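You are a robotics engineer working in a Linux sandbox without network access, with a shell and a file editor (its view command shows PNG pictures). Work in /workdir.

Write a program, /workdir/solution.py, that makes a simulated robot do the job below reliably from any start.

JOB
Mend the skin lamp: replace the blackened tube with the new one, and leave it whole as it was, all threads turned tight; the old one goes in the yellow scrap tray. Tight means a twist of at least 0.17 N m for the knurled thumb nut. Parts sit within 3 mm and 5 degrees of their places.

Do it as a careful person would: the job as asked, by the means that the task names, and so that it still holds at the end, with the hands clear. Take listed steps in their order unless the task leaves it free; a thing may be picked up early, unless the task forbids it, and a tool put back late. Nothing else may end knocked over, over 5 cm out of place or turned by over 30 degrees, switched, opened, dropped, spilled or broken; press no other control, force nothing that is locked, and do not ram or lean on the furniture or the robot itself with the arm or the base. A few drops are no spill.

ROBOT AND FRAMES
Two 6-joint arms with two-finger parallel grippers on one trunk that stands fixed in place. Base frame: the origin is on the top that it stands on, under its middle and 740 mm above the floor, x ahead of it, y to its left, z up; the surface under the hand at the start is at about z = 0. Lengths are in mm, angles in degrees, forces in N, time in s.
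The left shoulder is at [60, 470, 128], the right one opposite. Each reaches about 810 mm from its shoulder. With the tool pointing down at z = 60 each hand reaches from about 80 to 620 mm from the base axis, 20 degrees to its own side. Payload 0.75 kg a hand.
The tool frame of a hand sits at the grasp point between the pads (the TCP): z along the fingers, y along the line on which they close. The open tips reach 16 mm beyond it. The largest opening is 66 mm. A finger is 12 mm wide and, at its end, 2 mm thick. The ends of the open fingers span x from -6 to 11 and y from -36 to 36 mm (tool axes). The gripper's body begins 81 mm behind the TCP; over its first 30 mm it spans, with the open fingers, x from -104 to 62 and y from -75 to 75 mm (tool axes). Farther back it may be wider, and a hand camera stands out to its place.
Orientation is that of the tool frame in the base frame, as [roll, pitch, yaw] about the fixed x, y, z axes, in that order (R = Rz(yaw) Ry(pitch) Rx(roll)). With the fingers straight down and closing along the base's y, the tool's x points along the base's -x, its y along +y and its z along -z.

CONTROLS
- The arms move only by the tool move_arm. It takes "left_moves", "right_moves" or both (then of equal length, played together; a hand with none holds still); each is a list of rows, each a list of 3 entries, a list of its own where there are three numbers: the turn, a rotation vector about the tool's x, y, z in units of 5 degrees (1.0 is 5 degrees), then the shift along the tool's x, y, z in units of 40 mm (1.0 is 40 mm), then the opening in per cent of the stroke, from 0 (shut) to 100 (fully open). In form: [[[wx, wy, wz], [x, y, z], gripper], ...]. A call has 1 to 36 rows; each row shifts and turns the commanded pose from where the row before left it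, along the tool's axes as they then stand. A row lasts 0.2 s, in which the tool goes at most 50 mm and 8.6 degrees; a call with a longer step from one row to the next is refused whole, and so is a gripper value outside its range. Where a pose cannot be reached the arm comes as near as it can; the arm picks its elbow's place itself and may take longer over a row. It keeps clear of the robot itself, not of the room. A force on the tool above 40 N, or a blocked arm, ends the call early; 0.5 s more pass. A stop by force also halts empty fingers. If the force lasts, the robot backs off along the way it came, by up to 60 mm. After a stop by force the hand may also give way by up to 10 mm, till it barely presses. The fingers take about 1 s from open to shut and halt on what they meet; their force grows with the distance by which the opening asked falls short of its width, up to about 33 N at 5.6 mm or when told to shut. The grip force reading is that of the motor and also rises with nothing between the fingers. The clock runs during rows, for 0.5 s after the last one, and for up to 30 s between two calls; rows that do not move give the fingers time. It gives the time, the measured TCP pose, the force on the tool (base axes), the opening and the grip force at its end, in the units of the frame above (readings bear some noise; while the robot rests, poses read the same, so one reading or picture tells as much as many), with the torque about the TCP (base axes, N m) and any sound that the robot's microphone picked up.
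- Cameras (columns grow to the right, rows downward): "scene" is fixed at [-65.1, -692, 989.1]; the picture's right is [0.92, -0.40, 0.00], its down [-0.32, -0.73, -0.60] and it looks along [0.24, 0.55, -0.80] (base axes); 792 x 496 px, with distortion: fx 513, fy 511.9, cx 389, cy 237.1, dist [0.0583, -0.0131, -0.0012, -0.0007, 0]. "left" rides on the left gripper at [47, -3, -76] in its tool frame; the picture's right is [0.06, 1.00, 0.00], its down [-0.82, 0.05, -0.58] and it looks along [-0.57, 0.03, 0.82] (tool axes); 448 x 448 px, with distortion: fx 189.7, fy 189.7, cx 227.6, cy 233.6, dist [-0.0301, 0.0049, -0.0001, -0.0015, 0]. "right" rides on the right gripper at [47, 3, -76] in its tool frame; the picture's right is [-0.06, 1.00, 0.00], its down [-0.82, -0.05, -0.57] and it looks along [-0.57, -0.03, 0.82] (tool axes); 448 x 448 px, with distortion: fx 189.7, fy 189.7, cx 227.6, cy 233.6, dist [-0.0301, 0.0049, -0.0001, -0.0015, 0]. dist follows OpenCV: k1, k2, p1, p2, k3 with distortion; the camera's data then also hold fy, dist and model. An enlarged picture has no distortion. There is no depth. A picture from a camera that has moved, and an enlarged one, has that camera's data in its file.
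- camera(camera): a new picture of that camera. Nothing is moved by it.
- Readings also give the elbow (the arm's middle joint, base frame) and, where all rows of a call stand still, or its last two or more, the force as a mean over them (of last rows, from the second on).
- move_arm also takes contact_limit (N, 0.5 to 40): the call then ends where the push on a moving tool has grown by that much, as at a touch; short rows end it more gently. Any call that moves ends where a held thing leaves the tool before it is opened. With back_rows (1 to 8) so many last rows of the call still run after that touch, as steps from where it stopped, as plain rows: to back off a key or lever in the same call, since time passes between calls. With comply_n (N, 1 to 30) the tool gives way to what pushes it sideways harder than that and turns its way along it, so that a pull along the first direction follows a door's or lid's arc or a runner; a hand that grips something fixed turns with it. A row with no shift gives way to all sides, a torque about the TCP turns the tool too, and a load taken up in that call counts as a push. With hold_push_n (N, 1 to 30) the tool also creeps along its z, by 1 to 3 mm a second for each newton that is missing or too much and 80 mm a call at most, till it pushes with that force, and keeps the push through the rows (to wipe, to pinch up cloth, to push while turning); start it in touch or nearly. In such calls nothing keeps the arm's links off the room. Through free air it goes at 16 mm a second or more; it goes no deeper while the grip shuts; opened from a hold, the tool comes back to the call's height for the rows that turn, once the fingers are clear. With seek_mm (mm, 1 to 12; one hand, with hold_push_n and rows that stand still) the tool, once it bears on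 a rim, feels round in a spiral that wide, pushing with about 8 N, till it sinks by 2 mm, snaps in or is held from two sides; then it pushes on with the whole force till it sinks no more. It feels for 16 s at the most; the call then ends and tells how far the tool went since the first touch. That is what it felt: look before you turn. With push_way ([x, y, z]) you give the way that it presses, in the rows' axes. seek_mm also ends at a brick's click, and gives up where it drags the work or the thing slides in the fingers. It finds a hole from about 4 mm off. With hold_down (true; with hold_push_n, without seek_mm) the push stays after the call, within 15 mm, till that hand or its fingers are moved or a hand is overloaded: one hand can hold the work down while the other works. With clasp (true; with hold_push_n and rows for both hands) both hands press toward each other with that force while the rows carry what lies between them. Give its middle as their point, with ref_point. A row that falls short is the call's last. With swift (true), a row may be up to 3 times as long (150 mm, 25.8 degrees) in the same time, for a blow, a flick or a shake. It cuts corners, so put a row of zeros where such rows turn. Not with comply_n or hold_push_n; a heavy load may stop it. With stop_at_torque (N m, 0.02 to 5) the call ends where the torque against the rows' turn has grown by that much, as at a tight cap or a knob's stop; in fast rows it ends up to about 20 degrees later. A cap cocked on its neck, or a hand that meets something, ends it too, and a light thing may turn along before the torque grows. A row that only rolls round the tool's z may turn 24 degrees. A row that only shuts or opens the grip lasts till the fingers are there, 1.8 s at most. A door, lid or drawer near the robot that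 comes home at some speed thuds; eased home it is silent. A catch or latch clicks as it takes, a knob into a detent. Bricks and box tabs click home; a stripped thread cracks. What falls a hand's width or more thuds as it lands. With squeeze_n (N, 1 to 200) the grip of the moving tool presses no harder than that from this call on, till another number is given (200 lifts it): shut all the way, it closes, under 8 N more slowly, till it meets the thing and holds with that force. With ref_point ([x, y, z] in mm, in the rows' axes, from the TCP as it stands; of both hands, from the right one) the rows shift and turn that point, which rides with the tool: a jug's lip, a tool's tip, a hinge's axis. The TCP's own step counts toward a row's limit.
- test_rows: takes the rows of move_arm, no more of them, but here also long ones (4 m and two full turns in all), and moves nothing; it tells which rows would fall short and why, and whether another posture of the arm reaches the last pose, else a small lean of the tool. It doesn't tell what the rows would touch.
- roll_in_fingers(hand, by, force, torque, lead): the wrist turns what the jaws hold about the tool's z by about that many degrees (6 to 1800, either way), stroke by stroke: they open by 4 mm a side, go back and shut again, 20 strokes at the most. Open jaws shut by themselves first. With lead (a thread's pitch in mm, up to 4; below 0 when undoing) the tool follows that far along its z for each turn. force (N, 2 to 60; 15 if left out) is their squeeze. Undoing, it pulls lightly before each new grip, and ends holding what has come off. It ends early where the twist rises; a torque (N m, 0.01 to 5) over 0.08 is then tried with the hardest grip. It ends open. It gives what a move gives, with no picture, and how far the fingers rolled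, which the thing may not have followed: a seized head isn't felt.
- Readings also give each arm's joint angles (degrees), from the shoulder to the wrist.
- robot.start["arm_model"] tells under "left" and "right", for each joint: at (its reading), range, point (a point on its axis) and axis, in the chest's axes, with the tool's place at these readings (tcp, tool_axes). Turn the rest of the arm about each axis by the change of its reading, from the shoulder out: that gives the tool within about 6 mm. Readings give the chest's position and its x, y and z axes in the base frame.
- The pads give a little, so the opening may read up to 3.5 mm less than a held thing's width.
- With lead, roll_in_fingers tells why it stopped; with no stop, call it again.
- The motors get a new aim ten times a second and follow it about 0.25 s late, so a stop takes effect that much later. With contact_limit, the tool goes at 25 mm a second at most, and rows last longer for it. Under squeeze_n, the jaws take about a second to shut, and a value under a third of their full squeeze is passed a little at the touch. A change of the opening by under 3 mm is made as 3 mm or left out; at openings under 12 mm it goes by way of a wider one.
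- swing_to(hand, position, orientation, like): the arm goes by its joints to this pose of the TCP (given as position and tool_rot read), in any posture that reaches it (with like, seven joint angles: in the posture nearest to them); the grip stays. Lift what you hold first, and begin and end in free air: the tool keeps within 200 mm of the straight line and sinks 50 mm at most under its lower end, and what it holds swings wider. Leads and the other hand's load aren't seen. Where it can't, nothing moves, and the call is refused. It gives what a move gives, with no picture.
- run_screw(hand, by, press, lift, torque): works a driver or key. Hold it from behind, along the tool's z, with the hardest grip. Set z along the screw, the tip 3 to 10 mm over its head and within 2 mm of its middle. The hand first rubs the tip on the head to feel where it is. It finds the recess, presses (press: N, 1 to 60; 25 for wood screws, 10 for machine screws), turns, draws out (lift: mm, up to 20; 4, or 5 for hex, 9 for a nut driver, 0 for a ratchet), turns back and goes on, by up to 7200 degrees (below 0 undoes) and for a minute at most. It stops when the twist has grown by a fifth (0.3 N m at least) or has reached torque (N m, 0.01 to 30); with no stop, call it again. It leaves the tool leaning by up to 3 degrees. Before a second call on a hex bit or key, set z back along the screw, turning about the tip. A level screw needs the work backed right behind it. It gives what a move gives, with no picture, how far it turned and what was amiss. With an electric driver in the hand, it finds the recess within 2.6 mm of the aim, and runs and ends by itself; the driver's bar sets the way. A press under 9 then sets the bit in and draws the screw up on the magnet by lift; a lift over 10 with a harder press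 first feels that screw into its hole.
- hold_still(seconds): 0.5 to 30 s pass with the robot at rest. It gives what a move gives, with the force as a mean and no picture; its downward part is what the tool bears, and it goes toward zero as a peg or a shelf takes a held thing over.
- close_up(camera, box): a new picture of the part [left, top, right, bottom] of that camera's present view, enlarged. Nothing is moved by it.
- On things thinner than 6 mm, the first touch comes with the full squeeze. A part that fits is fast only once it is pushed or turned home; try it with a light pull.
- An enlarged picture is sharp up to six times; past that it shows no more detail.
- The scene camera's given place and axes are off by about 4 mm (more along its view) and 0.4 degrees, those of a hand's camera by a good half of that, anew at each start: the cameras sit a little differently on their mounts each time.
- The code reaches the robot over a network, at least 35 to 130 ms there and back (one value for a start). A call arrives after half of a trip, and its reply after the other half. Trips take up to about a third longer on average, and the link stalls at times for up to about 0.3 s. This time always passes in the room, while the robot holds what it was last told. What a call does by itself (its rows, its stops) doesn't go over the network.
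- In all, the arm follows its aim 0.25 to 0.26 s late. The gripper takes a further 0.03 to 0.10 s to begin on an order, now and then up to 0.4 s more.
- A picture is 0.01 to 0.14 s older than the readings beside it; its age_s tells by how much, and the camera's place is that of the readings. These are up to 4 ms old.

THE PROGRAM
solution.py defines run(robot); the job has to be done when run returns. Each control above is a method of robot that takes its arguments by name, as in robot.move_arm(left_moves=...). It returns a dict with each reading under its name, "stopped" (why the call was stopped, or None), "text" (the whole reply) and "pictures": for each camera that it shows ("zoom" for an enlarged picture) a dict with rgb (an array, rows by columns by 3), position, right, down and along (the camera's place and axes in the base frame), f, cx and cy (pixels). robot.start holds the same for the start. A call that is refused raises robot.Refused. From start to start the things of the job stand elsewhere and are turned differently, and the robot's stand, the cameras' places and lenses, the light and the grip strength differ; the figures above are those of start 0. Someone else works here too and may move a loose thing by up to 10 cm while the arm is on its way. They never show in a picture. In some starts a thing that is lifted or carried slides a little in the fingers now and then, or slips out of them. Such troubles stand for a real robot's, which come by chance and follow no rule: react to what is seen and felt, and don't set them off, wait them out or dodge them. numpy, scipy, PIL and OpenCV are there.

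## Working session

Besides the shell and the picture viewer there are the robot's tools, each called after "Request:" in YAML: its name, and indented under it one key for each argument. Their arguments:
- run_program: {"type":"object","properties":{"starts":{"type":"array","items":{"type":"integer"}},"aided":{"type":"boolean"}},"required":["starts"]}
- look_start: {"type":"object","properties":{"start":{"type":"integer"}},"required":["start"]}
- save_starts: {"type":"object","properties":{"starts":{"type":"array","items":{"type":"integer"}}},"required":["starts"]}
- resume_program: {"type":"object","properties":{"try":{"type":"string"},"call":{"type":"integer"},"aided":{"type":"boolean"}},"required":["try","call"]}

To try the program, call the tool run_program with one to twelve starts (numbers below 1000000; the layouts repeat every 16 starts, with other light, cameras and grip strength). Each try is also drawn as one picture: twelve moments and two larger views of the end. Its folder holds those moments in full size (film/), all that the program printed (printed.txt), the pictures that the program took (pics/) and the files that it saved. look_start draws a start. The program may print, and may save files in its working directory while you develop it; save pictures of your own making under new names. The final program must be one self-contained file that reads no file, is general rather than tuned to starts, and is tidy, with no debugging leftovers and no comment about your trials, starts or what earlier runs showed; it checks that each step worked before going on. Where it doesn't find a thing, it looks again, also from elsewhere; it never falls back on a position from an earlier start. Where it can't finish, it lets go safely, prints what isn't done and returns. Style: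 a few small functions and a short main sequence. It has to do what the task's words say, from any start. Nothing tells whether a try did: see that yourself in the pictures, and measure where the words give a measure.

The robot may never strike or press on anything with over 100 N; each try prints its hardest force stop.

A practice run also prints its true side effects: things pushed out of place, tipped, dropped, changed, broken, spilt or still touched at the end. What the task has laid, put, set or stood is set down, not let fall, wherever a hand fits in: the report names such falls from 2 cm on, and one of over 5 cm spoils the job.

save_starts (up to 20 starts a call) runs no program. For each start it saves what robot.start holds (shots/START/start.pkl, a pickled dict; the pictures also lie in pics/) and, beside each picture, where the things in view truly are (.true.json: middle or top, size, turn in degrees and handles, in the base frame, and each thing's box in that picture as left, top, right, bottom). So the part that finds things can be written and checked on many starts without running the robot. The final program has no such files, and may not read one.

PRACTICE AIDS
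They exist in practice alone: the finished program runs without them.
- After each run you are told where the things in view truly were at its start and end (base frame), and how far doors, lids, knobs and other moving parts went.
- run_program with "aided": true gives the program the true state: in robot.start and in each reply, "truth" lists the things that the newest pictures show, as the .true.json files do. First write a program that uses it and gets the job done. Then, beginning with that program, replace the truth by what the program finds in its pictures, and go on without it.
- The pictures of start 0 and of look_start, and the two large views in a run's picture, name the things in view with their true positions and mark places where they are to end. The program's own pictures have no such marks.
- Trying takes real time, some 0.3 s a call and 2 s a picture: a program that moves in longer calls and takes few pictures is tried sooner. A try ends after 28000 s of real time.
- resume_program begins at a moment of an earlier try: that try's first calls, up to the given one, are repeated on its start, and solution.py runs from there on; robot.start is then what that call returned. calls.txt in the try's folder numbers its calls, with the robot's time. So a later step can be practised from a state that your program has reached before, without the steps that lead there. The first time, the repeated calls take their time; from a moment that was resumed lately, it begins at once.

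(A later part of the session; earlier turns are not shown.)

View /workdir/v/m0.png

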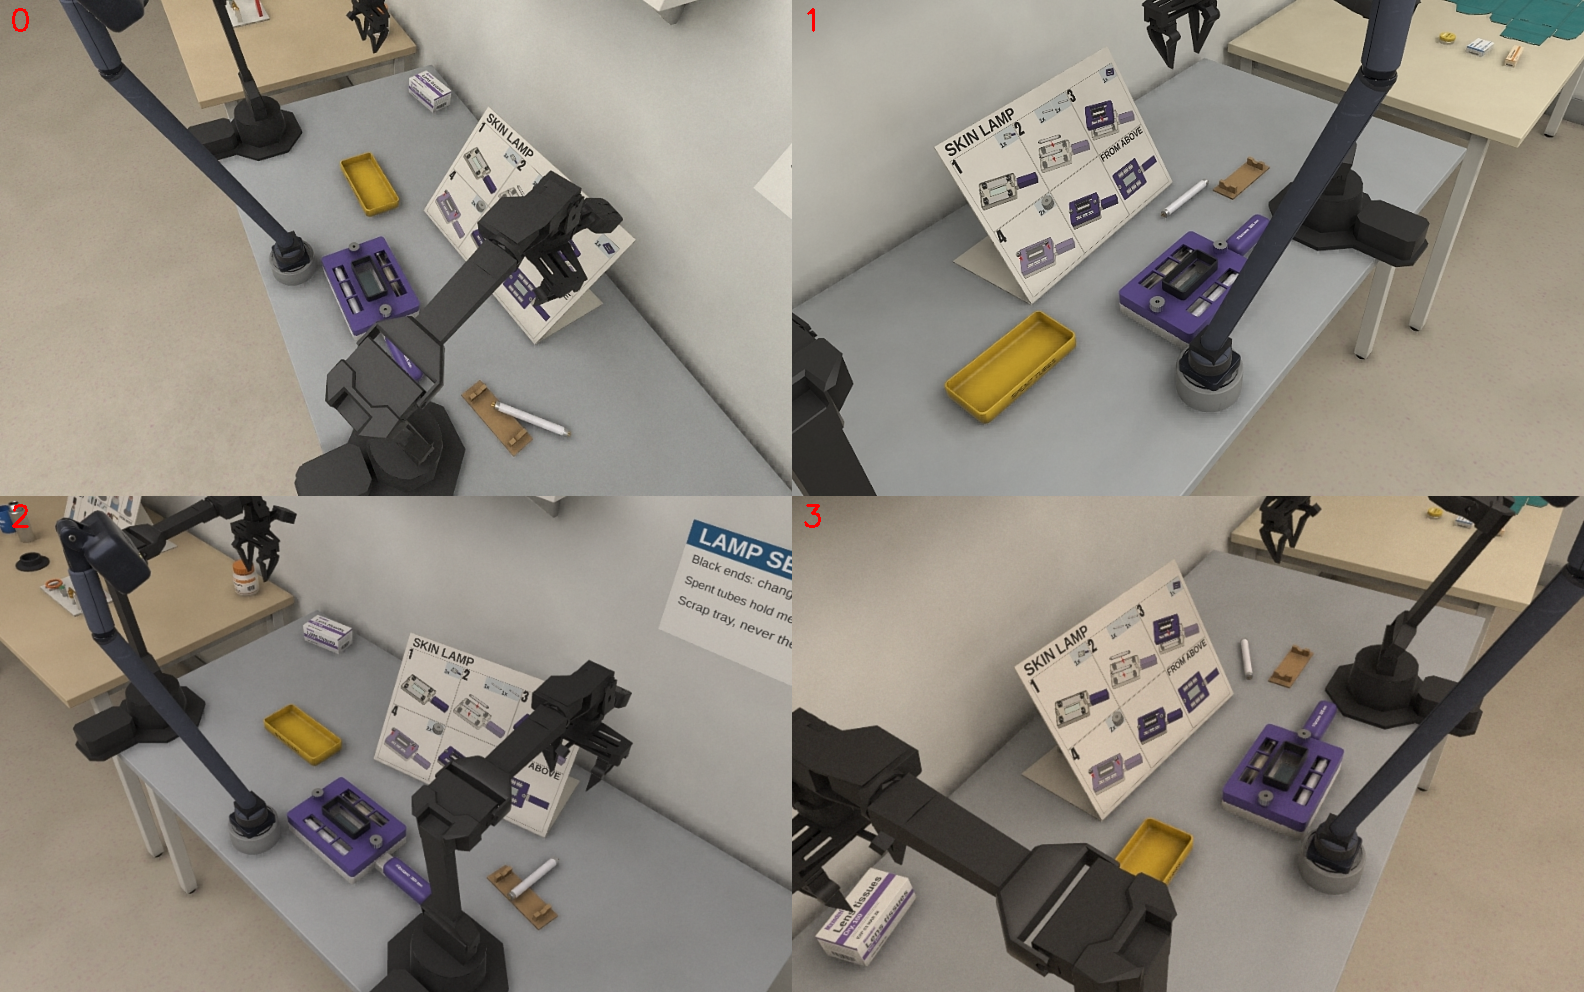

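View /workdir/v/m1.png

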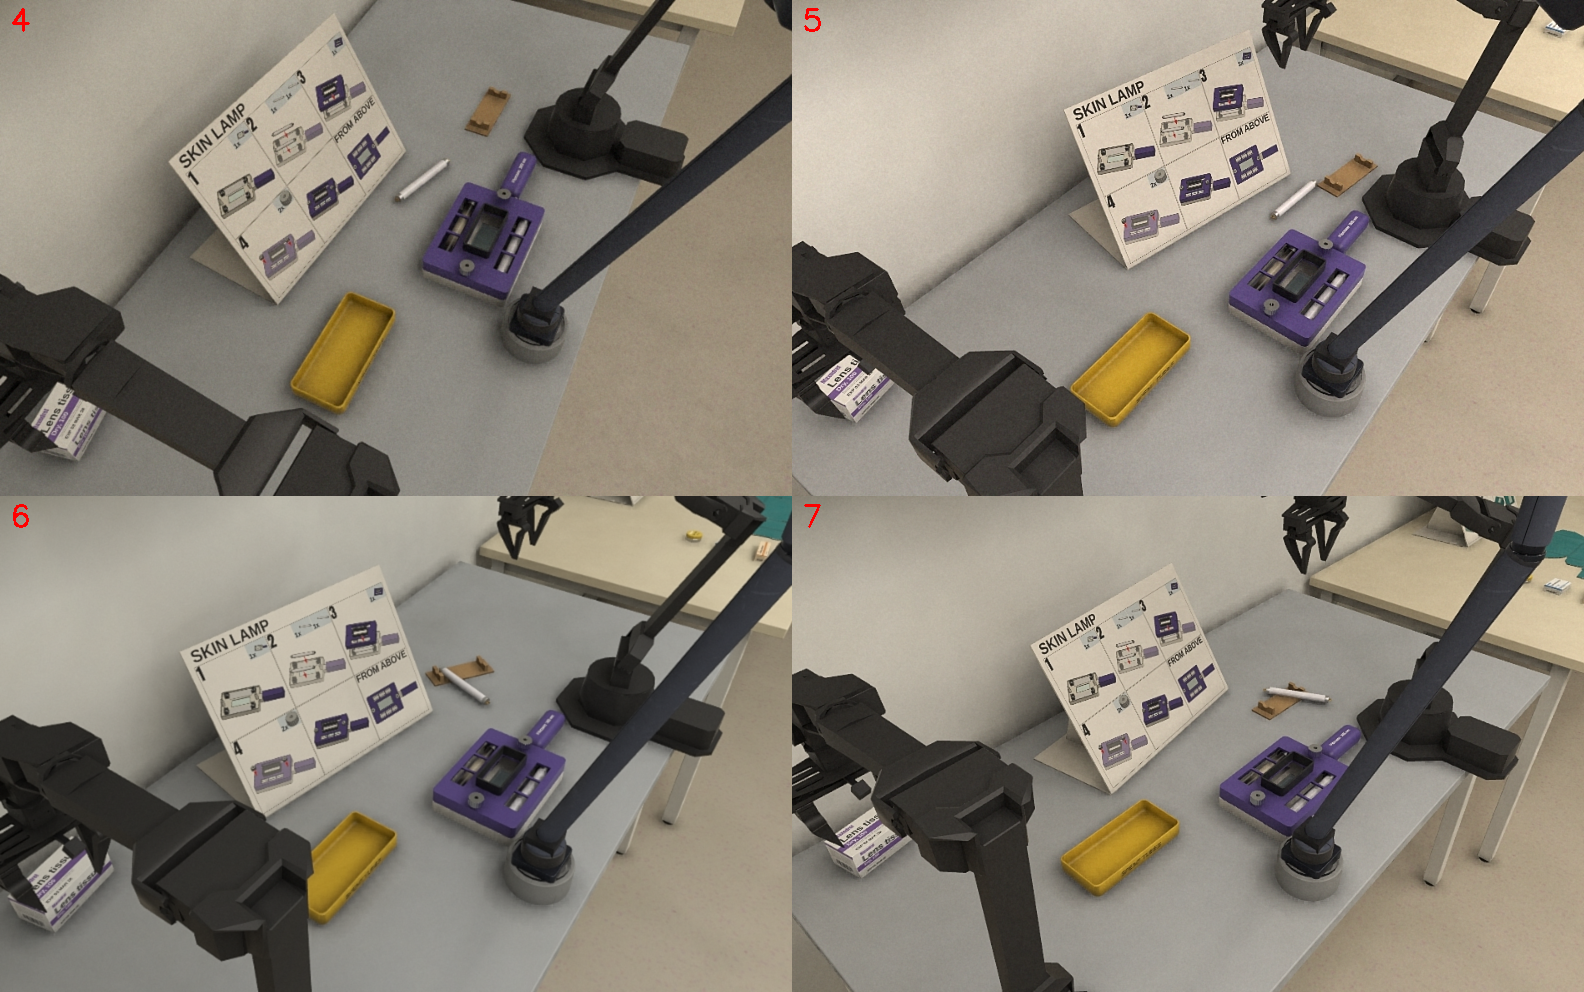

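View /workdir/v/m2.png

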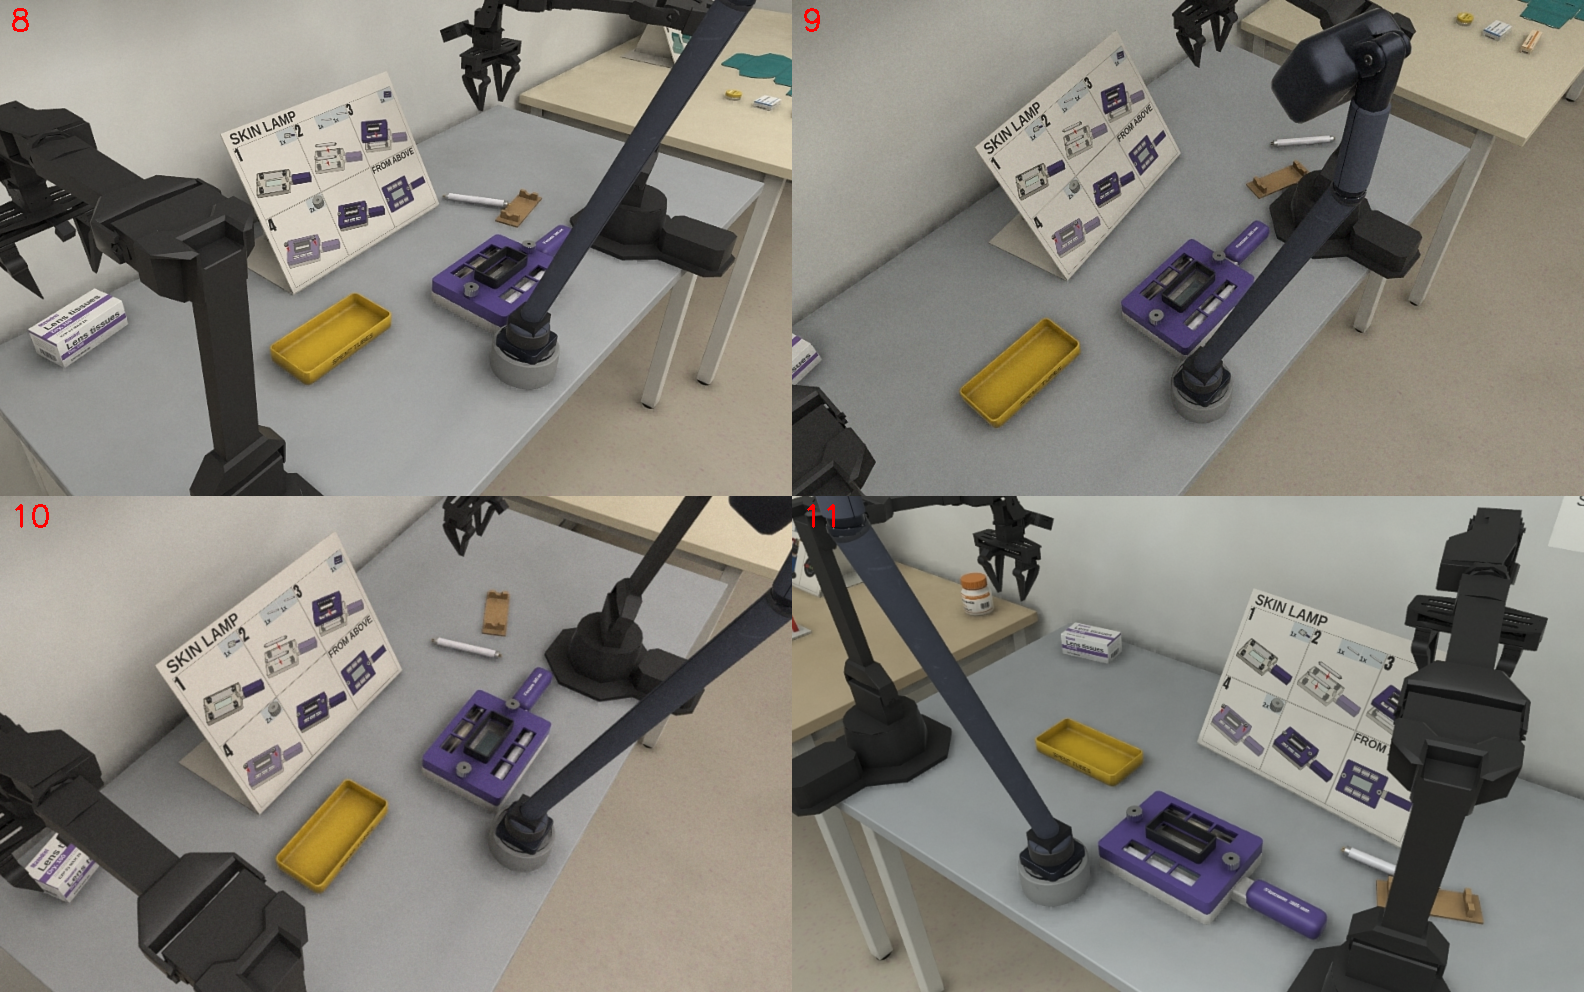

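View /workdir/v/m3.png

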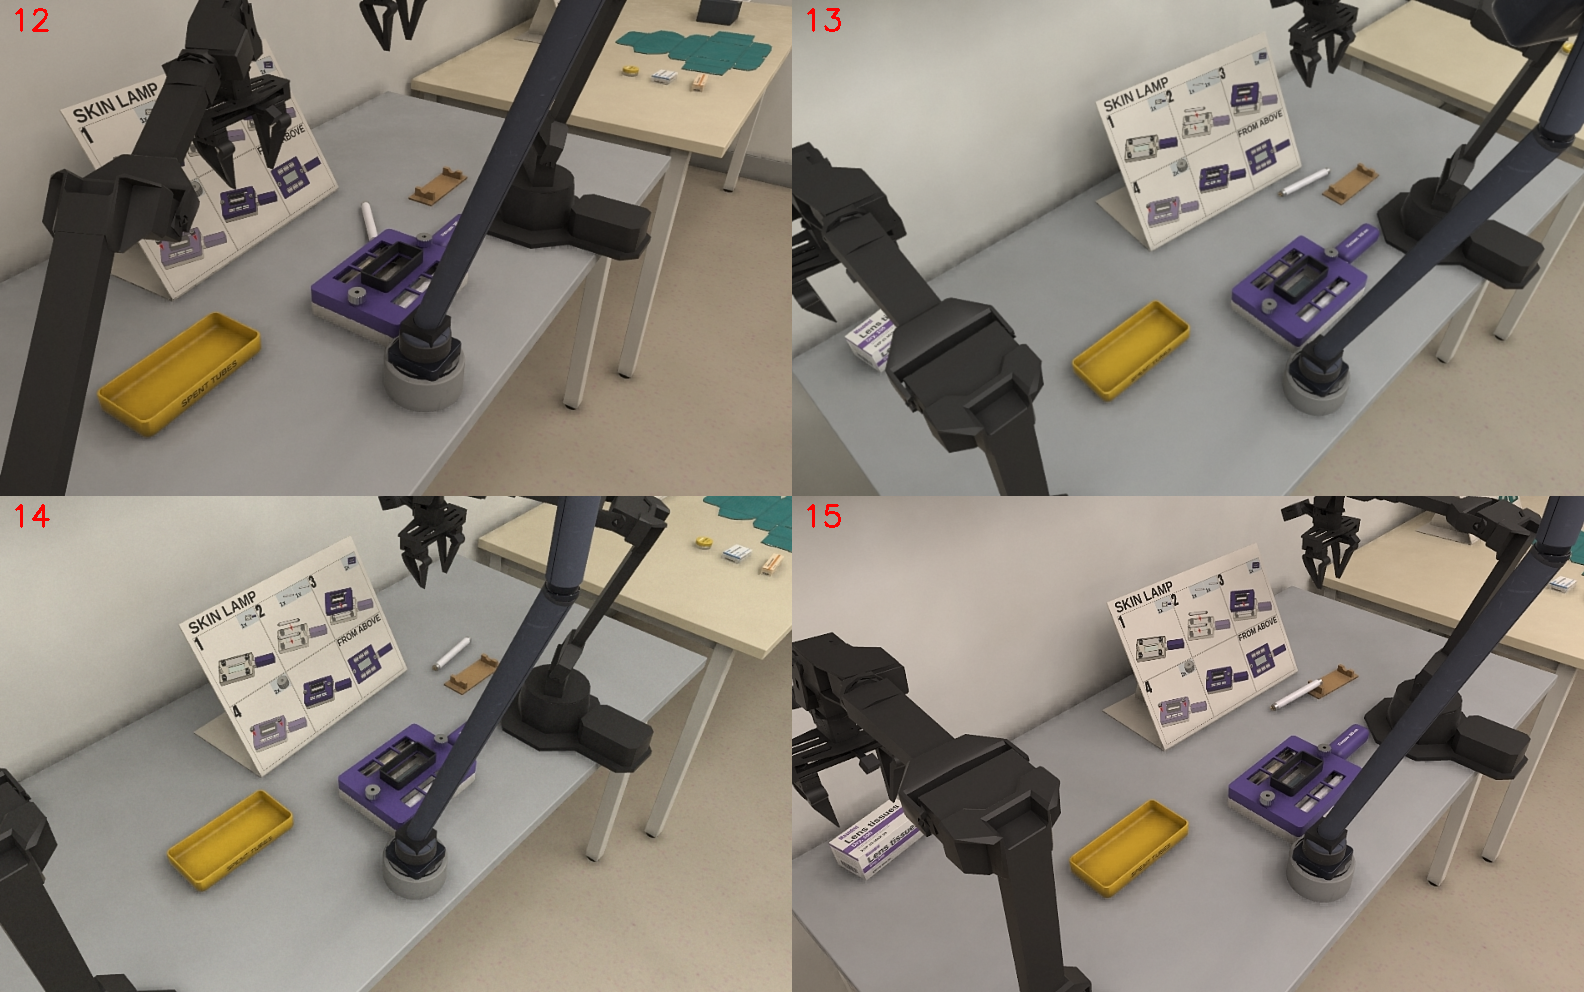

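```bash
cd /workdir && python3 -c "
import json,pickle
for i in range(16):
    d=pickle.load(open(f'shots/{i}/start.pkl','rb'))
    print('---',i,'L',d['left_position'],'R',d['right_position'],'cam',d['pictures']['scene']['position'],d['chest position'], d['pictures']['scene']['f'], d['pictures']['left']['f'])
    t=json.load(open(f'shots/{i}/pics/000_scene.true.json'))['things']
    for o in sorted(t,key=lambda o:o['name']):
        if 'centre' in o: print('   ',o['name'],o['centre'],o['size'],o['yaw'],o['tilt'])
"
```

```text
--- 0 L [394.8, 470.5, 202.7] R [298.4, -390.7, 314.2] cam [ -65.1 -692.   989.1] [-0.1, 0.0, 128.1] 513.0 189.7
    blackened tube [184.0, -130.0, 30.0] [148.0, 16.0, 16.0] -90.0 0
    drying beads tub [559.0, 800.0, 45.0] [72.0, 70.0, 90.0] -102.0 0
    knurled thumb nut [134.0, -43.0, 53.0] [25.0, 24.0, 16.0] -90.0 0
    knurled thumb nut [134.0, -217.0, 53.0] [25.0, 24.0, 16.0] -90.0 0
    lamp front cover [134.0, -130.0, 43.0] [200.0, 152.0, 44.0] -90.0 0
    leaflet [466.0, -169.0, 133.0] [420.0, 193.0, 265.0] -83.0 0
    lens tissue box [559.0, 420.0, 25.0] [120.0, 65.0, 50.0] -79.0 0
    new tube [300.0, -514.0, 10.0] [148.0, 16.0, 16.0] 135.0 8
    skin lamp body [134.0, -197.0, 28.0] [335.0, 152.0, 56.0] -90.0 0
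    tube packing rest [246.0, -483.0, 10.0] [140.0, 50.0, 20.0] -77.0 0
    white tube [84.0, -130.0, 30.0] [148.0, 16.0, 16.0] -90.0 0
    yellow scrap tray [254.0, 160.0, 14.0] [190.0, 90.0, 28.0] -90.0 0
--- 1 L [395.1, 470.8, 203.0] R [283.6, -307.7, 344.0] cam [-357.3  537.2  863.2] [0.1, -0.0, 128.0] 685.8 189.7
    blackened tube [184.0, -130.0, 30.0] [148.0, 16.0, 16.0] -90.0 0
    drying beads tub [559.0, 800.0, 45.0] [72.0, 70.0, 90.0] -102.0 0
    knurled thumb nut [134.0, -43.0, 53.0] [25.0, 24.0, 16.0] -90.0 0
    knurled thumb nut [134.0, -217.0, 53.0] [25.0, 24.0, 16.0] -90.0 0
    lamp front cover [134.0, -130.0, 43.0] [200.0, 152.0, 44.0] -90.0 0
    leaflet [442.0, -153.0, 133.0] [420.0, 193.0, 265.0] -86.0 0
    lens tissue box [559.0, 420.0, 25.0] [120.0, 65.0, 50.0] -79.0 0
    new tube [304.0, -340.0, 8.0] [148.0, 16.0, 16.0] -90.0 0
    skin lamp body [134.0, -197.0, 28.0] [335.0, 152.0, 56.0] -90.0 0
    tube packing rest [254.0, -470.0, 10.0] [140.0, 50.0, 20.0] -90.0 0
    white tube [84.0, -130.0, 30.0] [148.0, 16.0, 16.0] -90.0 0
    yellow scrap tray [254.0, 160.0, 14.0] [190.0, 90.0, 28.0] -90.0 0
--- 2 L [396.4, 469.2, 265.7] R [356.9, -469.3, 271.1] cam [-442.8 -838.9 1108.7] [-0.2, 0.1, 128.1] 685.8 189.7
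    blackened tube [184.0, -130.0, 30.0] [148.0, 16.0, 16.0] -90.0 0
    drying beads tub [559.0, 800.0, 45.0] [72.0, 70.0, 90.0] -102.0 0
    knurled thumb nut [134.0, -43.0, 53.0] [25.0, 24.0, 16.0] -90.0 0
    knurled thumb nut [134.0, -217.0, 53.0] [25.0, 24.0, 16.0] -90.0 0
    lamp front cover [134.0, -130.0, 43.0] [200.0, 152.0, 44.0] -90.0 0
    leaflet [463.0, -195.0, 133.0] [420.0, 193.0, 265.0] -78.0 0
    lens tissue box [559.0, 420.0, 25.0] [120.0, 65.0, 50.0] -79.0 0
    new tube [313.0, -467.0, 11.0] [148.0, 16.0, 16.0] 177.0 11
    tube packing rest [269.0, -473.0, 10.0] [140.0, 50.0, 20.0] -99.0 0
    white tube [84.0, -130.0, 30.0] [148.0, 16.0, 16.0] -90.0 0
    yellow scrap tray [254.0, 160.0, 14.0] [190.0, 90.0, 28.0] -90.0 0
--- 3 L [397.0, 470.0, 289.7] R [287.7, -428.6, 294.7] cam [-112.3  693.6  897.2] [-0.3, 0.0, 128.1] 685.8 189.7
    blackened tube [184.0, -130.0, 30.0] [148.0, 16.0, 16.0] -90.0 0
    drying beads tub [559.0, 800.0, 45.0] [72.0, 70.0, 90.0] -102.0 0
    knurled thumb nut [134.0, -43.0, 53.0] [25.0, 24.0, 16.0] -90.0 0
    knurled thumb nut [134.0, -217.0, 53.0] [25.0, 24.0, 16.0] -90.0 0
    lamp front cover [134.0, -130.0, 43.0] [200.0, 152.0, 44.0] -90.0 0
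    leaflet [443.0, -125.0, 133.0] [420.0, 193.0, 265.0] -97.0 0
    lens tissue box [559.0, 420.0, 25.0] [120.0, 65.0, 50.0] -79.0 0
    new tube [350.0, -445.0, 8.0] [148.0, 16.0, 16.0] -61.0 0
    skin lamp body [134.0, -198.0, 28.0] [335.0, 152.0, 56.0] -90.0 0
    tube packing rest [254.0, -470.0, 10.0] [140.0, 50.0, 20.0] -90.0 0
    white tube [84.0, -130.0, 30.0] [148.0, 16.0, 16.0] -90.0 0
    yellow scrap tray [254.0, 160.0, 14.0] [190.0, 90.0, 28.0] -90.0 0
--- 4 L [396.6, 469.8, 291.8] R [316.1, -474.5, 297.1] cam [-41.9 598.9 977.8] [-0.1, -0.0, 128.0] 685.8 189.7
    blackened tube [184.0, -130.0, 30.0] [148.0, 16.0, 16.0] -90.0 0
    drying beads tub [559.0, 800.0, 45.0] [72.0, 70.0, 90.0] -102.0 0
    knurled thumb nut [134.0, -43.0, 53.0] [25.0, 24.0, 16.0] -90.0 0
    knurled thumb nut [134.0, -217.0, 53.0] [25.0, 24.0, 16.0] -90.0 0
    lamp front cover [134.0, -130.0, 43.0] [200.0, 152.0, 44.0] -90.0 0
    lens tissue box [559.0, 420.0, 25.0] [120.0, 65.0, 50.0] -79.0 0
    new tube [296.0, -231.0, 8.0] [148.0, 16.0, 16.0] -109.0 0
    tube packing rest [254.0, -470.0, 10.0] [140.0, 50.0, 20.0] -90.0 0
    white tube [84.0, -130.0, 30.0] [148.0, 16.0, 16.0] -90.0 0
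    yellow scrap tray [254.0, 160.0, 14.0] [190.0, 90.0, 28.0] -90.0 0
--- 5 L [395.2, 469.4, 203.3] R [289.8, -302.1, 343.7] cam [-185.4  604.3  903.2] [-0.1, -0.2, 128.1] 684.7 189.7
    blackened tube [184.0, -130.0, 30.0] [148.0, 16.0, 16.0] -90.0 0
    drying beads tub [559.0, 800.0, 45.0] [72.0, 70.0, 90.0] -102.0 0
    knurled thumb nut [134.0, -43.0, 53.0] [25.0, 24.0, 16.0] -90.0 0
    knurled thumb nut [134.0, -217.0, 53.0] [25.0, 24.0, 16.0] -90.0 0
    lamp front cover [134.0, -130.0, 43.0] [200.0, 152.0, 44.0] -90.0 0
    leaflet [452.0, -223.0, 133.0] [420.0, 193.0, 265.0] -102.0 0
    lens tissue box [559.0, 420.0, 25.0] [120.0, 65.0, 50.0] -79.0 0
    new tube [265.0, -341.0, 8.0] [148.0, 16.0, 16.0] 86.0 0
    skin lamp body [134.0, -197.0, 28.0] [335.0, 152.0, 56.0] -90.0 0
    tube packing rest [219.0, -477.0, 10.0] [140.0, 50.0, 20.0] -98.0 0
    white tube [84.0, -130.0, 30.0] [148.0, 16.0, 16.0] -90.0 0
    yellow scrap tray [254.0, 160.0, 14.0] [190.0, 90.0, 28.0] -90.0 0
--- 6 L [395.4, 469.1, 203.2] R [272.9, -417.9, 313.9] cam [-195.1  672.2  843.4] [0.2, 0.1, 127.9] 682.3 189.7
    blackened tube [184.0, -130.0, 30.0] [148.0, 16.0, 16.0] -90.0 0
    drying beads tub [559.0, 800.0, 45.0] [72.0, 70.0, 90.0] -102.0 0
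    knurled thumb nut [134.0, -43.0, 53.0] [25.0, 24.0, 16.0] -90.0 0
    knurled thumb nut [134.0, -217.0, 53.0] [25.0, 24.0, 16.0] -90.0 0
    lamp front cover [134.0, -130.0, 43.0] [200.0, 152.0, 44.0] -90.0 0
    lens tissue box [559.0, 420.0, 25.0] [120.0, 65.0, 50.0] -79.0 0
    new tube [337.0, -359.0, 11.0] [148.0, 16.0, 16.0] -17.0 2
    skin lamp body [134.0, -198.0, 28.0] [335.0, 152.0, 56.0] -90.0 0
    tube packing rest [372.0, -406.0, 10.0] [140.0, 50.0, 20.0] -124.0 0
    white tube [84.0, -130.0, 30.0] [148.0, 16.0, 16.0] -90.0 0
    yellow scrap tray [254.0, 160.0, 14.0] [190.0, 90.0, 28.0] -90.0 0
--- 7 L [395.4, 470.5, 202.9] R [272.2, -358.8, 342.4] cam [-319.   640.2  805.3] [0.1, 0.1, 127.9] 654.4 189.7
    blackened tube [184.0, -130.0, 30.0] [148.0, 16.0, 16.0] -90.0 0
    drying beads tub [559.0, 800.0, 45.0] [72.0, 70.0, 90.0] -102.0 0
    knurled thumb nut [134.0, -43.0, 53.0] [25.0, 24.0, 16.0] -90.0 0
    knurled thumb nut [134.0, -217.0, 53.0] [25.0, 24.0, 16.0] -90.0 0
    lamp front cover [134.0, -130.0, 43.0] [200.0, 152.0, 44.0] -90.0 0
    leaflet [494.0, -112.0, 133.0] [420.0, 193.0, 265.0] -81.0 0
    lens tissue box [559.0, 420.0, 25.0] [120.0, 65.0, 50.0] -79.0 0
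    new tube [298.0, -407.0, 12.0] [148.0, 16.0, 16.0] -154.0 11
    skin lamp body [134.0, -198.0, 28.0] [335.0, 152.0, 56.0] -90.0 0
    tube packing rest [315.0, -374.0, 10.0] [140.0, 50.0, 20.0] -93.0 0
    white tube [84.0, -130.0, 30.0] [148.0, 16.0, 16.0] -90.0 0
    yellow scrap tray [254.0, 160.0, 14.0] [190.0, 90.0, 28.0] -90.0 0
--- 8 L [395.4, 470.5, 235.8] R [342.2, -364.7, 241.9] cam [-366.3  705.3  731.4] [-0.2, -0.1, 127.9] 670.0 189.7
    blackened tube [184.0, -130.0, 30.0] [148.0, 16.0, 16.0] -90.0 0
    drying beads tub [559.0, 800.0, 45.0] [72.0, 70.0, 90.0] -102.0 0
    knurled thumb nut [134.0, -43.0, 53.0] [25.0, 24.0, 16.0] -90.0 0
    knurled thumb nut [134.0, -217.0, 53.0] [25.0, 24.0, 16.0] -90.0 0
    lamp front cover [134.0, -130.0, 43.0] [200.0, 152.0, 44.0] -90.0 0
    leaflet [495.0, -86.0, 133.0] [420.0, 193.0, 265.0] -89.0 0
    lens tissue box [559.0, 420.0, 25.0] [120.0, 65.0, 50.0] -79.0 0
    new tube [350.0, -358.0, 10.0] [148.0, 16.0, 16.0] 24.0 12
    skin lamp body [134.0, -198.0, 28.0] [335.0, 152.0, 56.0] -90.0 0
    tube packing rest [266.0, -400.0, 10.0] [140.0, 50.0, 20.0] -79.0 0
    white tube [84.0, -130.0, 30.0] [148.0, 16.0, 16.0] -90.0 0
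    yellow scrap tray [254.0, 160.0, 14.0] [190.0, 90.0, 28.0] -90.0 0
--- 9 L [396.2, 469.4, 282.1] R [352.2, -446.3, 287.3] cam [-334.5  452.7 1017.9] [-0.1, 0.0, 128.0] 685.8 189.7
    blackened tube [184.0, -130.0, 30.0] [148.0, 16.0, 16.0] -90.0 0
    drying beads tub [559.0, 800.0, 45.0] [72.0, 70.0, 90.0] -102.0 0
    knurled thumb nut [134.0, -43.0, 53.0] [25.0, 24.0, 16.0] -90.0 0
    knurled thumb nut [134.0, -217.0, 53.0] [25.0, 24.0, 16.0] -90.0 0
    lamp front cover [134.0, -130.0, 43.0] [200.0, 152.0, 44.0] -90.0 0
    leaflet [471.0, -217.0, 133.0] [420.0, 193.0, 265.0] -81.0 0
    lens tissue box [559.0, 420.0, 25.0] [120.0, 65.0, 50.0] -79.0 0
    new tube [222.0, -646.0, 8.0] [148.0, 16.0, 16.0] 46.0 94
    skin lamp body [134.0, -198.0, 28.0] [335.0, 152.0, 56.0] -90.0 0
    tube packing rest [193.0, -511.0, 10.0] [140.0, 50.0, 20.0] -110.0 0
    white tube [84.0, -130.0, 30.0] [148.0, 16.0, 16.0] -90.0 0
    yellow scrap tray [254.0, 160.0, 14.0] [190.0, 90.0, 28.0] -90.0 0
--- 10 L [396.0, 468.9, 250.6] R [322.1, -355.7, 255.9] cam [-132.5  583.8  947.8] [-0.2, -0.2, 128.0] 666.0 189.7
    blackened tube [184.0, -130.0, 30.0] [148.0, 16.0, 16.0] -90.0 0
    drying beads tub [559.0, 800.0, 45.0] [72.0, 70.0, 90.0] -102.0 0
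    knurled thumb nut [134.0, -43.0, 53.0] [25.0, 24.0, 16.0] -90.0 0
    knurled thumb nut [134.0, -217.0, 53.0] [25.0, 24.0, 16.0] -90.0 0
    lamp front cover [134.0, -130.0, 43.0] [200.0, 152.0, 44.0] -90.0 0
    leaflet [476.0, -16.0, 133.0] [420.0, 193.0, 265.0] -91.0 0
    lens tissue box [559.0, 420.0, 25.0] [120.0, 65.0, 50.0] -79.0 0
    new tube [302.0, -351.0, 8.0] [148.0, 16.0, 16.0] -165.0 97
    skin lamp body [134.0, -198.0, 28.0] [335.0, 152.0, 56.0] -90.0 0
    tube packing rest [306.0, -488.0, 10.0] [140.0, 50.0, 20.0] -66.0 0
    white tube [84.0, -130.0, 30.0] [148.0, 16.0, 16.0] -90.0 0
    yellow scrap tray [254.0, 160.0, 14.0] [190.0, 90.0, 28.0] -90.0 0
--- 11 L [395.3, 469.4, 202.9] R [348.2, -410.4, 310.0] cam [-466.9 -557.2  765.1] [-0.0, 0.0, 127.9] 685.8 189.7
    blackened tube [184.0, -130.0, 30.0] [148.0, 16.0, 16.0] -90.0 0
    drying beads tub [559.0, 800.0, 45.0] [72.0, 70.0, 90.0] -102.0 0
    knurled thumb nut [134.0, -43.0, 53.0] [25.0, 24.0, 16.0] -90.0 0
    knurled thumb nut [134.0, -217.0, 53.0] [25.0, 24.0, 16.0] -90.0 0
    lamp front cover [134.0, -130.0, 43.0] [200.0, 152.0, 44.0] -90.0 0
    leaflet [473.0, -198.0, 133.0] [420.0, 193.0, 265.0] -97.0 0
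    lens tissue box [559.0, 420.0, 25.0] [120.0, 65.0, 50.0] -79.0 0
    new tube [296.0, -394.0, 10.0] [148.0, 16.0, 16.0] -90.0 7
    skin lamp body [134.0, -198.0, 28.0] [335.0, 152.0, 56.0] -90.0 0
    tube packing rest [275.0, -460.0, 10.0] [140.0, 50.0, 20.0] -67.0 0
    white tube [84.0, -130.0, 30.0] [148.0, 16.0, 16.0] -90.0 0
    yellow scrap tray [254.0, 160.0, 14.0] [190.0, 90.0, 28.0] -90.0 0
--- 12 L [288.4, -9.4, 216.9] R [262.1, -326.6, 326.1] cam [-319.6  552.2  611.2] [-0.0, -0.0, 128.1] 680.6 189.7
    blackened tube [184.0, -130.0, 30.0] [148.0, 16.0, 16.0] -90.0 0
    knurled thumb nut [134.0, -43.0, 53.0] [25.0, 24.0, 16.0] -90.0 0
    knurled thumb nut [134.0, -217.0, 53.0] [25.0, 24.0, 16.0] -90.0 0
    lamp front cover [134.0, -130.0, 43.0] [200.0, 152.0, 44.0] -90.0 0
    leaflet [497.0, -143.0, 133.0] [420.0, 193.0, 265.0] -87.0 0
    new tube [280.0, -277.0, 8.0] [148.0, 16.0, 16.0] 133.0 0
    skin lamp body [134.0, -197.0, 28.0] [335.0, 152.0, 56.0] -90.0 0
    tube packing rest [254.0, -470.0, 10.0] [140.0, 50.0, 20.0] -90.0 0
    white tube [84.0, -130.0, 30.0] [148.0, 16.0, 16.0] -90.0 0
    yellow scrap tray [254.0, 160.0, 14.0] [190.0, 90.0, 28.0] -90.0 0
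--- 13 L [396.5, 469.3, 283.5] R [316.3, -367.7, 288.9] cam [-269.6  573.8  913.3] [0.1, 0.1, 128.0] 664.8 189.7
    blackened tube [184.0, -130.0, 30.0] [148.0, 16.0, 16.0] -90.0 0
    drying beads tub [559.0, 800.0, 45.0] [72.0, 70.0, 90.0] -102.0 0
    knurled thumb nut [134.0, -43.0, 53.0] [25.0, 24.0, 16.0] -90.0 0
    knurled thumb nut [134.0, -217.0, 53.0] [25.0, 24.0, 16.0] -90.0 0
    lamp front cover [134.0, -130.0, 43.0] [200.0, 152.0, 44.0] -90.0 0
    leaflet [482.0, -243.0, 133.0] [420.0, 193.0, 265.0] -96.0 0
    lens tissue box [559.0, 420.0, 25.0] [120.0, 65.0, 50.0] -79.0 0
    new tube [325.0, -401.0, 8.0] [148.0, 16.0, 16.0] 81.0 0
    skin lamp body [134.0, -198.0, 28.0] [335.0, 152.0, 56.0] -90.0 0
    tube packing rest [254.0, -470.0, 10.0] [140.0, 50.0, 20.0] -90.0 0
    white tube [84.0, -130.0, 30.0] [148.0, 16.0, 16.0] -90.0 0
    yellow scrap tray [254.0, 160.0, 14.0] [190.0, 90.0, 28.0] -90.0 0
--- 14 L [396.2, 470.2, 257.2] R [303.4, -376.8, 262.4] cam [-424.9  498.   888.3] [0.1, -0.1, 128.0] 685.8 189.7
    blackened tube [184.0, -130.0, 30.0] [148.0, 16.0, 16.0] -90.0 0
    knurled thumb nut [134.0, -43.0, 53.0] [25.0, 24.0, 16.0] -90.0 0
    knurled thumb nut [134.0, -217.0, 53.0] [25.0, 24.0, 16.0] -90.0 0
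    lamp front cover [134.0, -130.0, 43.0] [200.0, 152.0, 44.0] -90.0 0
    leaflet [449.0, -168.0, 133.0] [420.0, 193.0, 265.0] -86.0 0
    lens tissue box [559.0, 420.0, 25.0] [120.0, 65.0, 50.0] -79.0 0
    new tube [333.0, -493.0, 8.0] [148.0, 16.0, 16.0] 97.0 0
    skin lamp body [134.0, -198.0, 28.0] [335.0, 152.0, 56.0] -90.0 0
    tube packing rest [254.0, -470.0, 10.0] [140.0, 50.0, 20.0] -90.0 0
    white tube [84.0, -130.0, 30.0] [148.0, 16.0, 16.0] -90.0 0
    yellow scrap tray [254.0, 160.0, 14.0] [190.0, 90.0, 28.0] -90.0 0
--- 15 L [395.9, 469.2, 239.3] R [329.6, -494.3, 244.5] cam [-303.7  664.2  806.9] [-0.0, 0.0, 127.8] 664.4 189.7
    blackened tube [184.0, -130.0, 30.0] [148.0, 16.0, 16.0] -90.0 0
    drying beads tub [559.0, 800.0, 45.0] [72.0, 70.0, 90.0] -102.0 0
    knurled thumb nut [134.0, -43.0, 53.0] [25.0, 24.0, 16.0] -90.0 0
    knurled thumb nut [134.0, -217.0, 53.0] [25.0, 24.0, 16.0] -90.0 0
    lamp front cover [134.0, -130.0, 43.0] [200.0, 152.0, 44.0] -90.0 0
    leaflet [475.0, -283.0, 133.0] [420.0, 193.0, 265.0] -94.0 0
    lens tissue box [559.0, 420.0, 25.0] [120.0, 65.0, 50.0] -79.0 0
    new tube [304.0, -391.0, 16.0] [148.0, 16.0, 16.0] 78.0 13
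    skin lamp body [134.0, -198.0, 28.0] [335.0, 152.0, 56.0] -90.0 0
    tube packing rest [286.0, -497.0, 10.0] [140.0, 50.0, 20.0] -97.0 0
    white tube [84.0, -130.0, 30.0] [148.0, 16.0, 16.0] -90.0 0
    yellow scrap tray [254.0, 160.0, 14.0] [190.0, 90.0, 28.0] -90.0 0
```

```bash
cd /workdir && cat > solution.py <<'EOF'
import numpy as np, cv2
def save(n,r,k='zoom'):
    cv2.imwrite(n+'.png', r['pictures'][k]['rgb'][:,:,::-1])
def run(robot):
    p=robot.start['pictures']['scene']['position']
    if p[1]>0:
        r=robot.close_up(camera='scene',box=[160,10,420,310]); save('leaf',r); print(r['text']); print({k:(v if k!='rgb' else v.shape) for k,v in r['pictures']['zoom'].items()})
        r=robot.close_up(camera='scene',box=[200,120,330,230]); save('leaf2',r)
        r=robot.close_up(camera='scene',box=[270,30,390,140]); save('leaf3',r)
        r=robot.close_up(camera='scene',box=[410,165,560,315]); save('lamp',r)
        r=robot.close_up(camera='scene',box=[440,245,490,295]); save('nut',r);print({k:(v if k!='rgb' else v.shape) for k,v in r['pictures']['zoom'].items()})
        r=robot.close_up(camera='right',box=[150,150,300,300]); save('rz',r);print({k:(v if k!='rgb' else v.shape) for k,v in r['pictures']['zoom'].items()})
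        r=robot.close_up(camera='right',box=[0,0,448,448]); save('rz2',r);print({k:(v if k!='rgb' else v.shape) for k,v in r['pictures']['zoom'].items()})
        print([k for k in r])
        print([k for k in dir(robot) if not k.startswith('_')])
    else:
        r=robot.close_up(camera='scene',box=[640,0,792,200]); save('poster',r)
        r=robot.close_up(camera='scene',box=[280,270,430,410]); save('lamp',r)
        r=robot.close_up(camera='scene',box=[470,345,570,445]); save('tube',r)
EOF
```

```text
(no output)
```

Request:
run_program:
  starts: [4,2]
  aided: true

```text
start 4: the program ran to its end; ended at 1 s after 7 calls; force stops 0; side effects: none; picture: runs/002_start4/film.png
truly, at the start (base frame, mm): lamp front cover middle [134.0, -130.0, 43.0], turned -90.0 degrees; white tube middle [84.0, -130.0, 30.0], turned -90.0 degrees; new tube middle [296.0, -231.0, 8.0], turned -109.0 degrees; knurled thumb nut middle [134.0, -43.0, 53.0], turned -90.0 degrees; knurled thumb nut middle [134.0, -217.0, 53.0], turned -90.0 degrees; blackened tube middle [184.0, -130.0, 30.0], turned -90.0 degrees; yellow scrap tray top [254.0, 160.0, 4.0], turned -90.0 degrees; tube packing rest middle [254.0, -470.0, 10.0], turned -90.0 degrees; lens tissue box middle [559.0, 420.0, 25.0], turned -79.0 degrees; drying beads tub middle [559.0, 800.0, 45.0], turned -102.0 degrees; yellow scrap tray middle [254.0, 160.0, 14.0], turned -90.0 degrees
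truly, at the end (base frame, mm): lamp front cover middle [134.0, -130.0, 43.0], turned -90.0 degrees; white tube middle [84.0, -130.0, 30.0], turned -90.0 degrees; new tube middle [296.0, -231.0, 8.0], turned -109.0 degrees; knurled thumb nut middle [134.0, -43.0, 53.0], turned -90.0 degrees; knurled thumb nut middle [134.0, -217.0, 53.0], turned -90.0 degrees; blackened tube middle [184.0, -130.0, 30.0], turned -90.0 degrees; yellow scrap tray top [254.0, 160.0, 4.0], turned -90.0 degrees; tube packing rest middle [254.0, -470.0, 10.0], turned -90.0 degrees; lens tissue box middle [559.0, 420.0, 25.0], turned -79.0 degrees; drying beads tub middle [559.0, 800.0, 45.0], turned -102.0 degrees; yellow scrap tray middle [254.0, 160.0, 14.0], turned -90.0 degrees
1.67 times; it has an f, cx and cy of its own
{'position': array([-41.9, 598.9, 977.8]), 'right': array([-0.8963, -0.4435,  0.    ]), 'down': array([-0.3518,  0.7109, -0.609 ]), 'along': array([ 0.2701, -0.5459, -0.7931]), 'f': 1142.9, 'cx': 559.5, 'cy': 376.3, 'age_s': 0.128, 'rgb': (498, 792, 3)}
{'position': array([-41.9, 598.9, 977.8]), 'right': array([-0.8963, -0.4435,  0.    ]), 'down': array([-0.3518,  0.7109, -0.609 ]), 'along': array([ 0.2701, -0.5459, -0.7931]), 'f': 6821.2, 'cx': -359.7, 'cy': -78.7, 'age_s': 0.129, 'rgb': (498, 792, 3)}
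{'position': array([ 270.1, -471.9,  372.9]), 'right': array([ 0.0604,  0.9982, -0.0057]), 'down': array([ 0.8241, -0.0467,  0.5645]), 'along': array([ 0.5632, -0.0388, -0.8254]), 'f': 560.6, 'cx': 231.2, 'cy': 249.8, 'age_s': 0.137, 'rgb': (448, 448, 3)}
{'position': array([ 270.1, -471.9,  372.9]), 'right': array([ 0.0604,  0.9982, -0.0057]), 'down': array([ 0.8241, -0.0467,  0.5645]), 'along': array([ 0.5632, -0.0388, -0.8254]), 'f': 180.4, 'cx': 225.7, 'cy': 233.3, 'age_s': 0.134, 'rgb': (448, 448, 3)}
['stopped', 'text', '0.95 times; it has an f, cx and cy of its own', 'truth', 'pictures']
['Refused', 'start']

start 2: the program ran to its end; ended at 0 s after 3 calls; force stops 0; side effects: none; picture: runs/002_start2/film.png
truly, at the start (base frame, mm): lamp front cover middle [134.0, -130.0, 43.0], turned -90.0 degrees; white tube middle [84.0, -130.0, 30.0], turned -90.0 degrees; new tube middle [313.0, -467.0, 11.0], turned 177.0 degrees; knurled thumb nut middle [134.0, -43.0, 53.0], turned -90.0 degrees; knurled thumb nut middle [134.0, -217.0, 53.0], turned -90.0 degrees; blackened tube middle [184.0, -130.0, 30.0], turned -90.0 degrees; yellow scrap tray top [254.0, 160.0, 4.0], turned -90.0 degrees; tube packing rest middle [269.0, -473.0, 10.0], turned -99.0 degrees; lens tissue box middle [559.0, 420.0, 25.0], turned -79.0 degrees; leaflet middle [463.0, -195.0, 133.0], turned -78.0 degrees; yellow scrap tray middle [254.0, 160.0, 14.0], turned -90.0 degrees; drying beads tub middle [559.0, 800.0, 45.0], turned -102.0 degrees
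truly, at the end (base frame, mm): lamp front cover middle [134.0, -130.0, 43.0], turned -90.0 degrees; white tube middle [84.0, -130.0, 30.0], turned -90.0 degrees; new tube middle [313.0, -467.0, 11.0], turned 177.0 degrees; knurled thumb nut middle [134.0, -43.0, 53.0], turned -90.0 degrees; knurled thumb nut middle [134.0, -217.0, 53.0], turned -90.0 degrees; blackened tube middle [184.0, -130.0, 30.0], turned -90.0 degrees; yellow scrap tray top [254.0, 160.0, 4.0], turned -90.0 degrees; tube packing rest middle [269.0, -473.0, 10.0], turned -99.0 degrees; lens tissue box middle [559.0, 420.0, 25.0], turned -79.0 degrees; leaflet middle [463.0, -195.0, 133.0], turned -78.0 degrees; yellow scrap tray middle [254.0, 160.0, 14.0], turned -90.0 degrees; drying beads tub middle [559.0, 800.0, 45.0], turned -102.0 degrees
```

```bash
cd /workdir && ls -R runs | head -80; cat runs/002_start4/calls.txt; python3 -c "
import cv2,numpy as np
d='runs/002_start4/'
a=[cv2.imread(d+n+'.png') for n in ['leaf2','leaf3','lamp','nut']]
cv2.imwrite('v/a.png',np.vstack([np.hstack(a[:2]),np.hstack(a[2:])]))
d='runs/002_start2/'
a=[cv2.imread(d+n+'.png') for n in ['poster','lamp','tube']]+[cv2.imread('runs/002_start4/leaf.png')]
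cv2.imwrite('v/b.png',np.vstack([np.hstack(a[:2]),np.hstack(a[2:])]))
"
```

```text
runs:
002_start2
002_start4

runs/002_start2:
calls.txt
film
film.png
lamp.png
pics
poster.png
printed.txt
solution.py
tube.png

runs/002_start2/film:
00_0s.png
01_0s.png
02_0s.png
03_0s.png
04_0s.png
05_0s.png
06_0s.png
07_0s.png
08_0s.png
09_0s.png
10_0s.png
11_0s.png

runs/002_start2/pics:
000_left.json
000_left.png
000_right.json
000_right.png
000_scene.json
000_scene.png
001_zoom.json
001_zoom.png
002_zoom.json
002_zoom.png
003_zoom.json
003_zoom.png

runs/002_start4:
calls.txt
film
film.png
lamp.png
leaf.png
leaf2.png
leaf3.png
nut.png
pics
printed.txt
rz.png
rz2.png
solution.py

runs/002_start4/film:
00_0s.png
01_0s.png
02_0s.png
03_0s.png
04_0s.png
05_0s.png
06_1s.png
07_1s.png
08_1s.png
09_1s.png
10_1s.png
11_1s.png

runs/002_start4/pics:
000_left.json
000_left.png
000_right.json
000_right.png
000_scene.json
000_scene.png
001_zoom.json
1 0.1 s close_up
2 0.3 s close_up
3 0.4 s close_up
4 0.6 s close_up
5 0.7 s close_up
6 0.9 s close_up
7 1.0 s close_up
```

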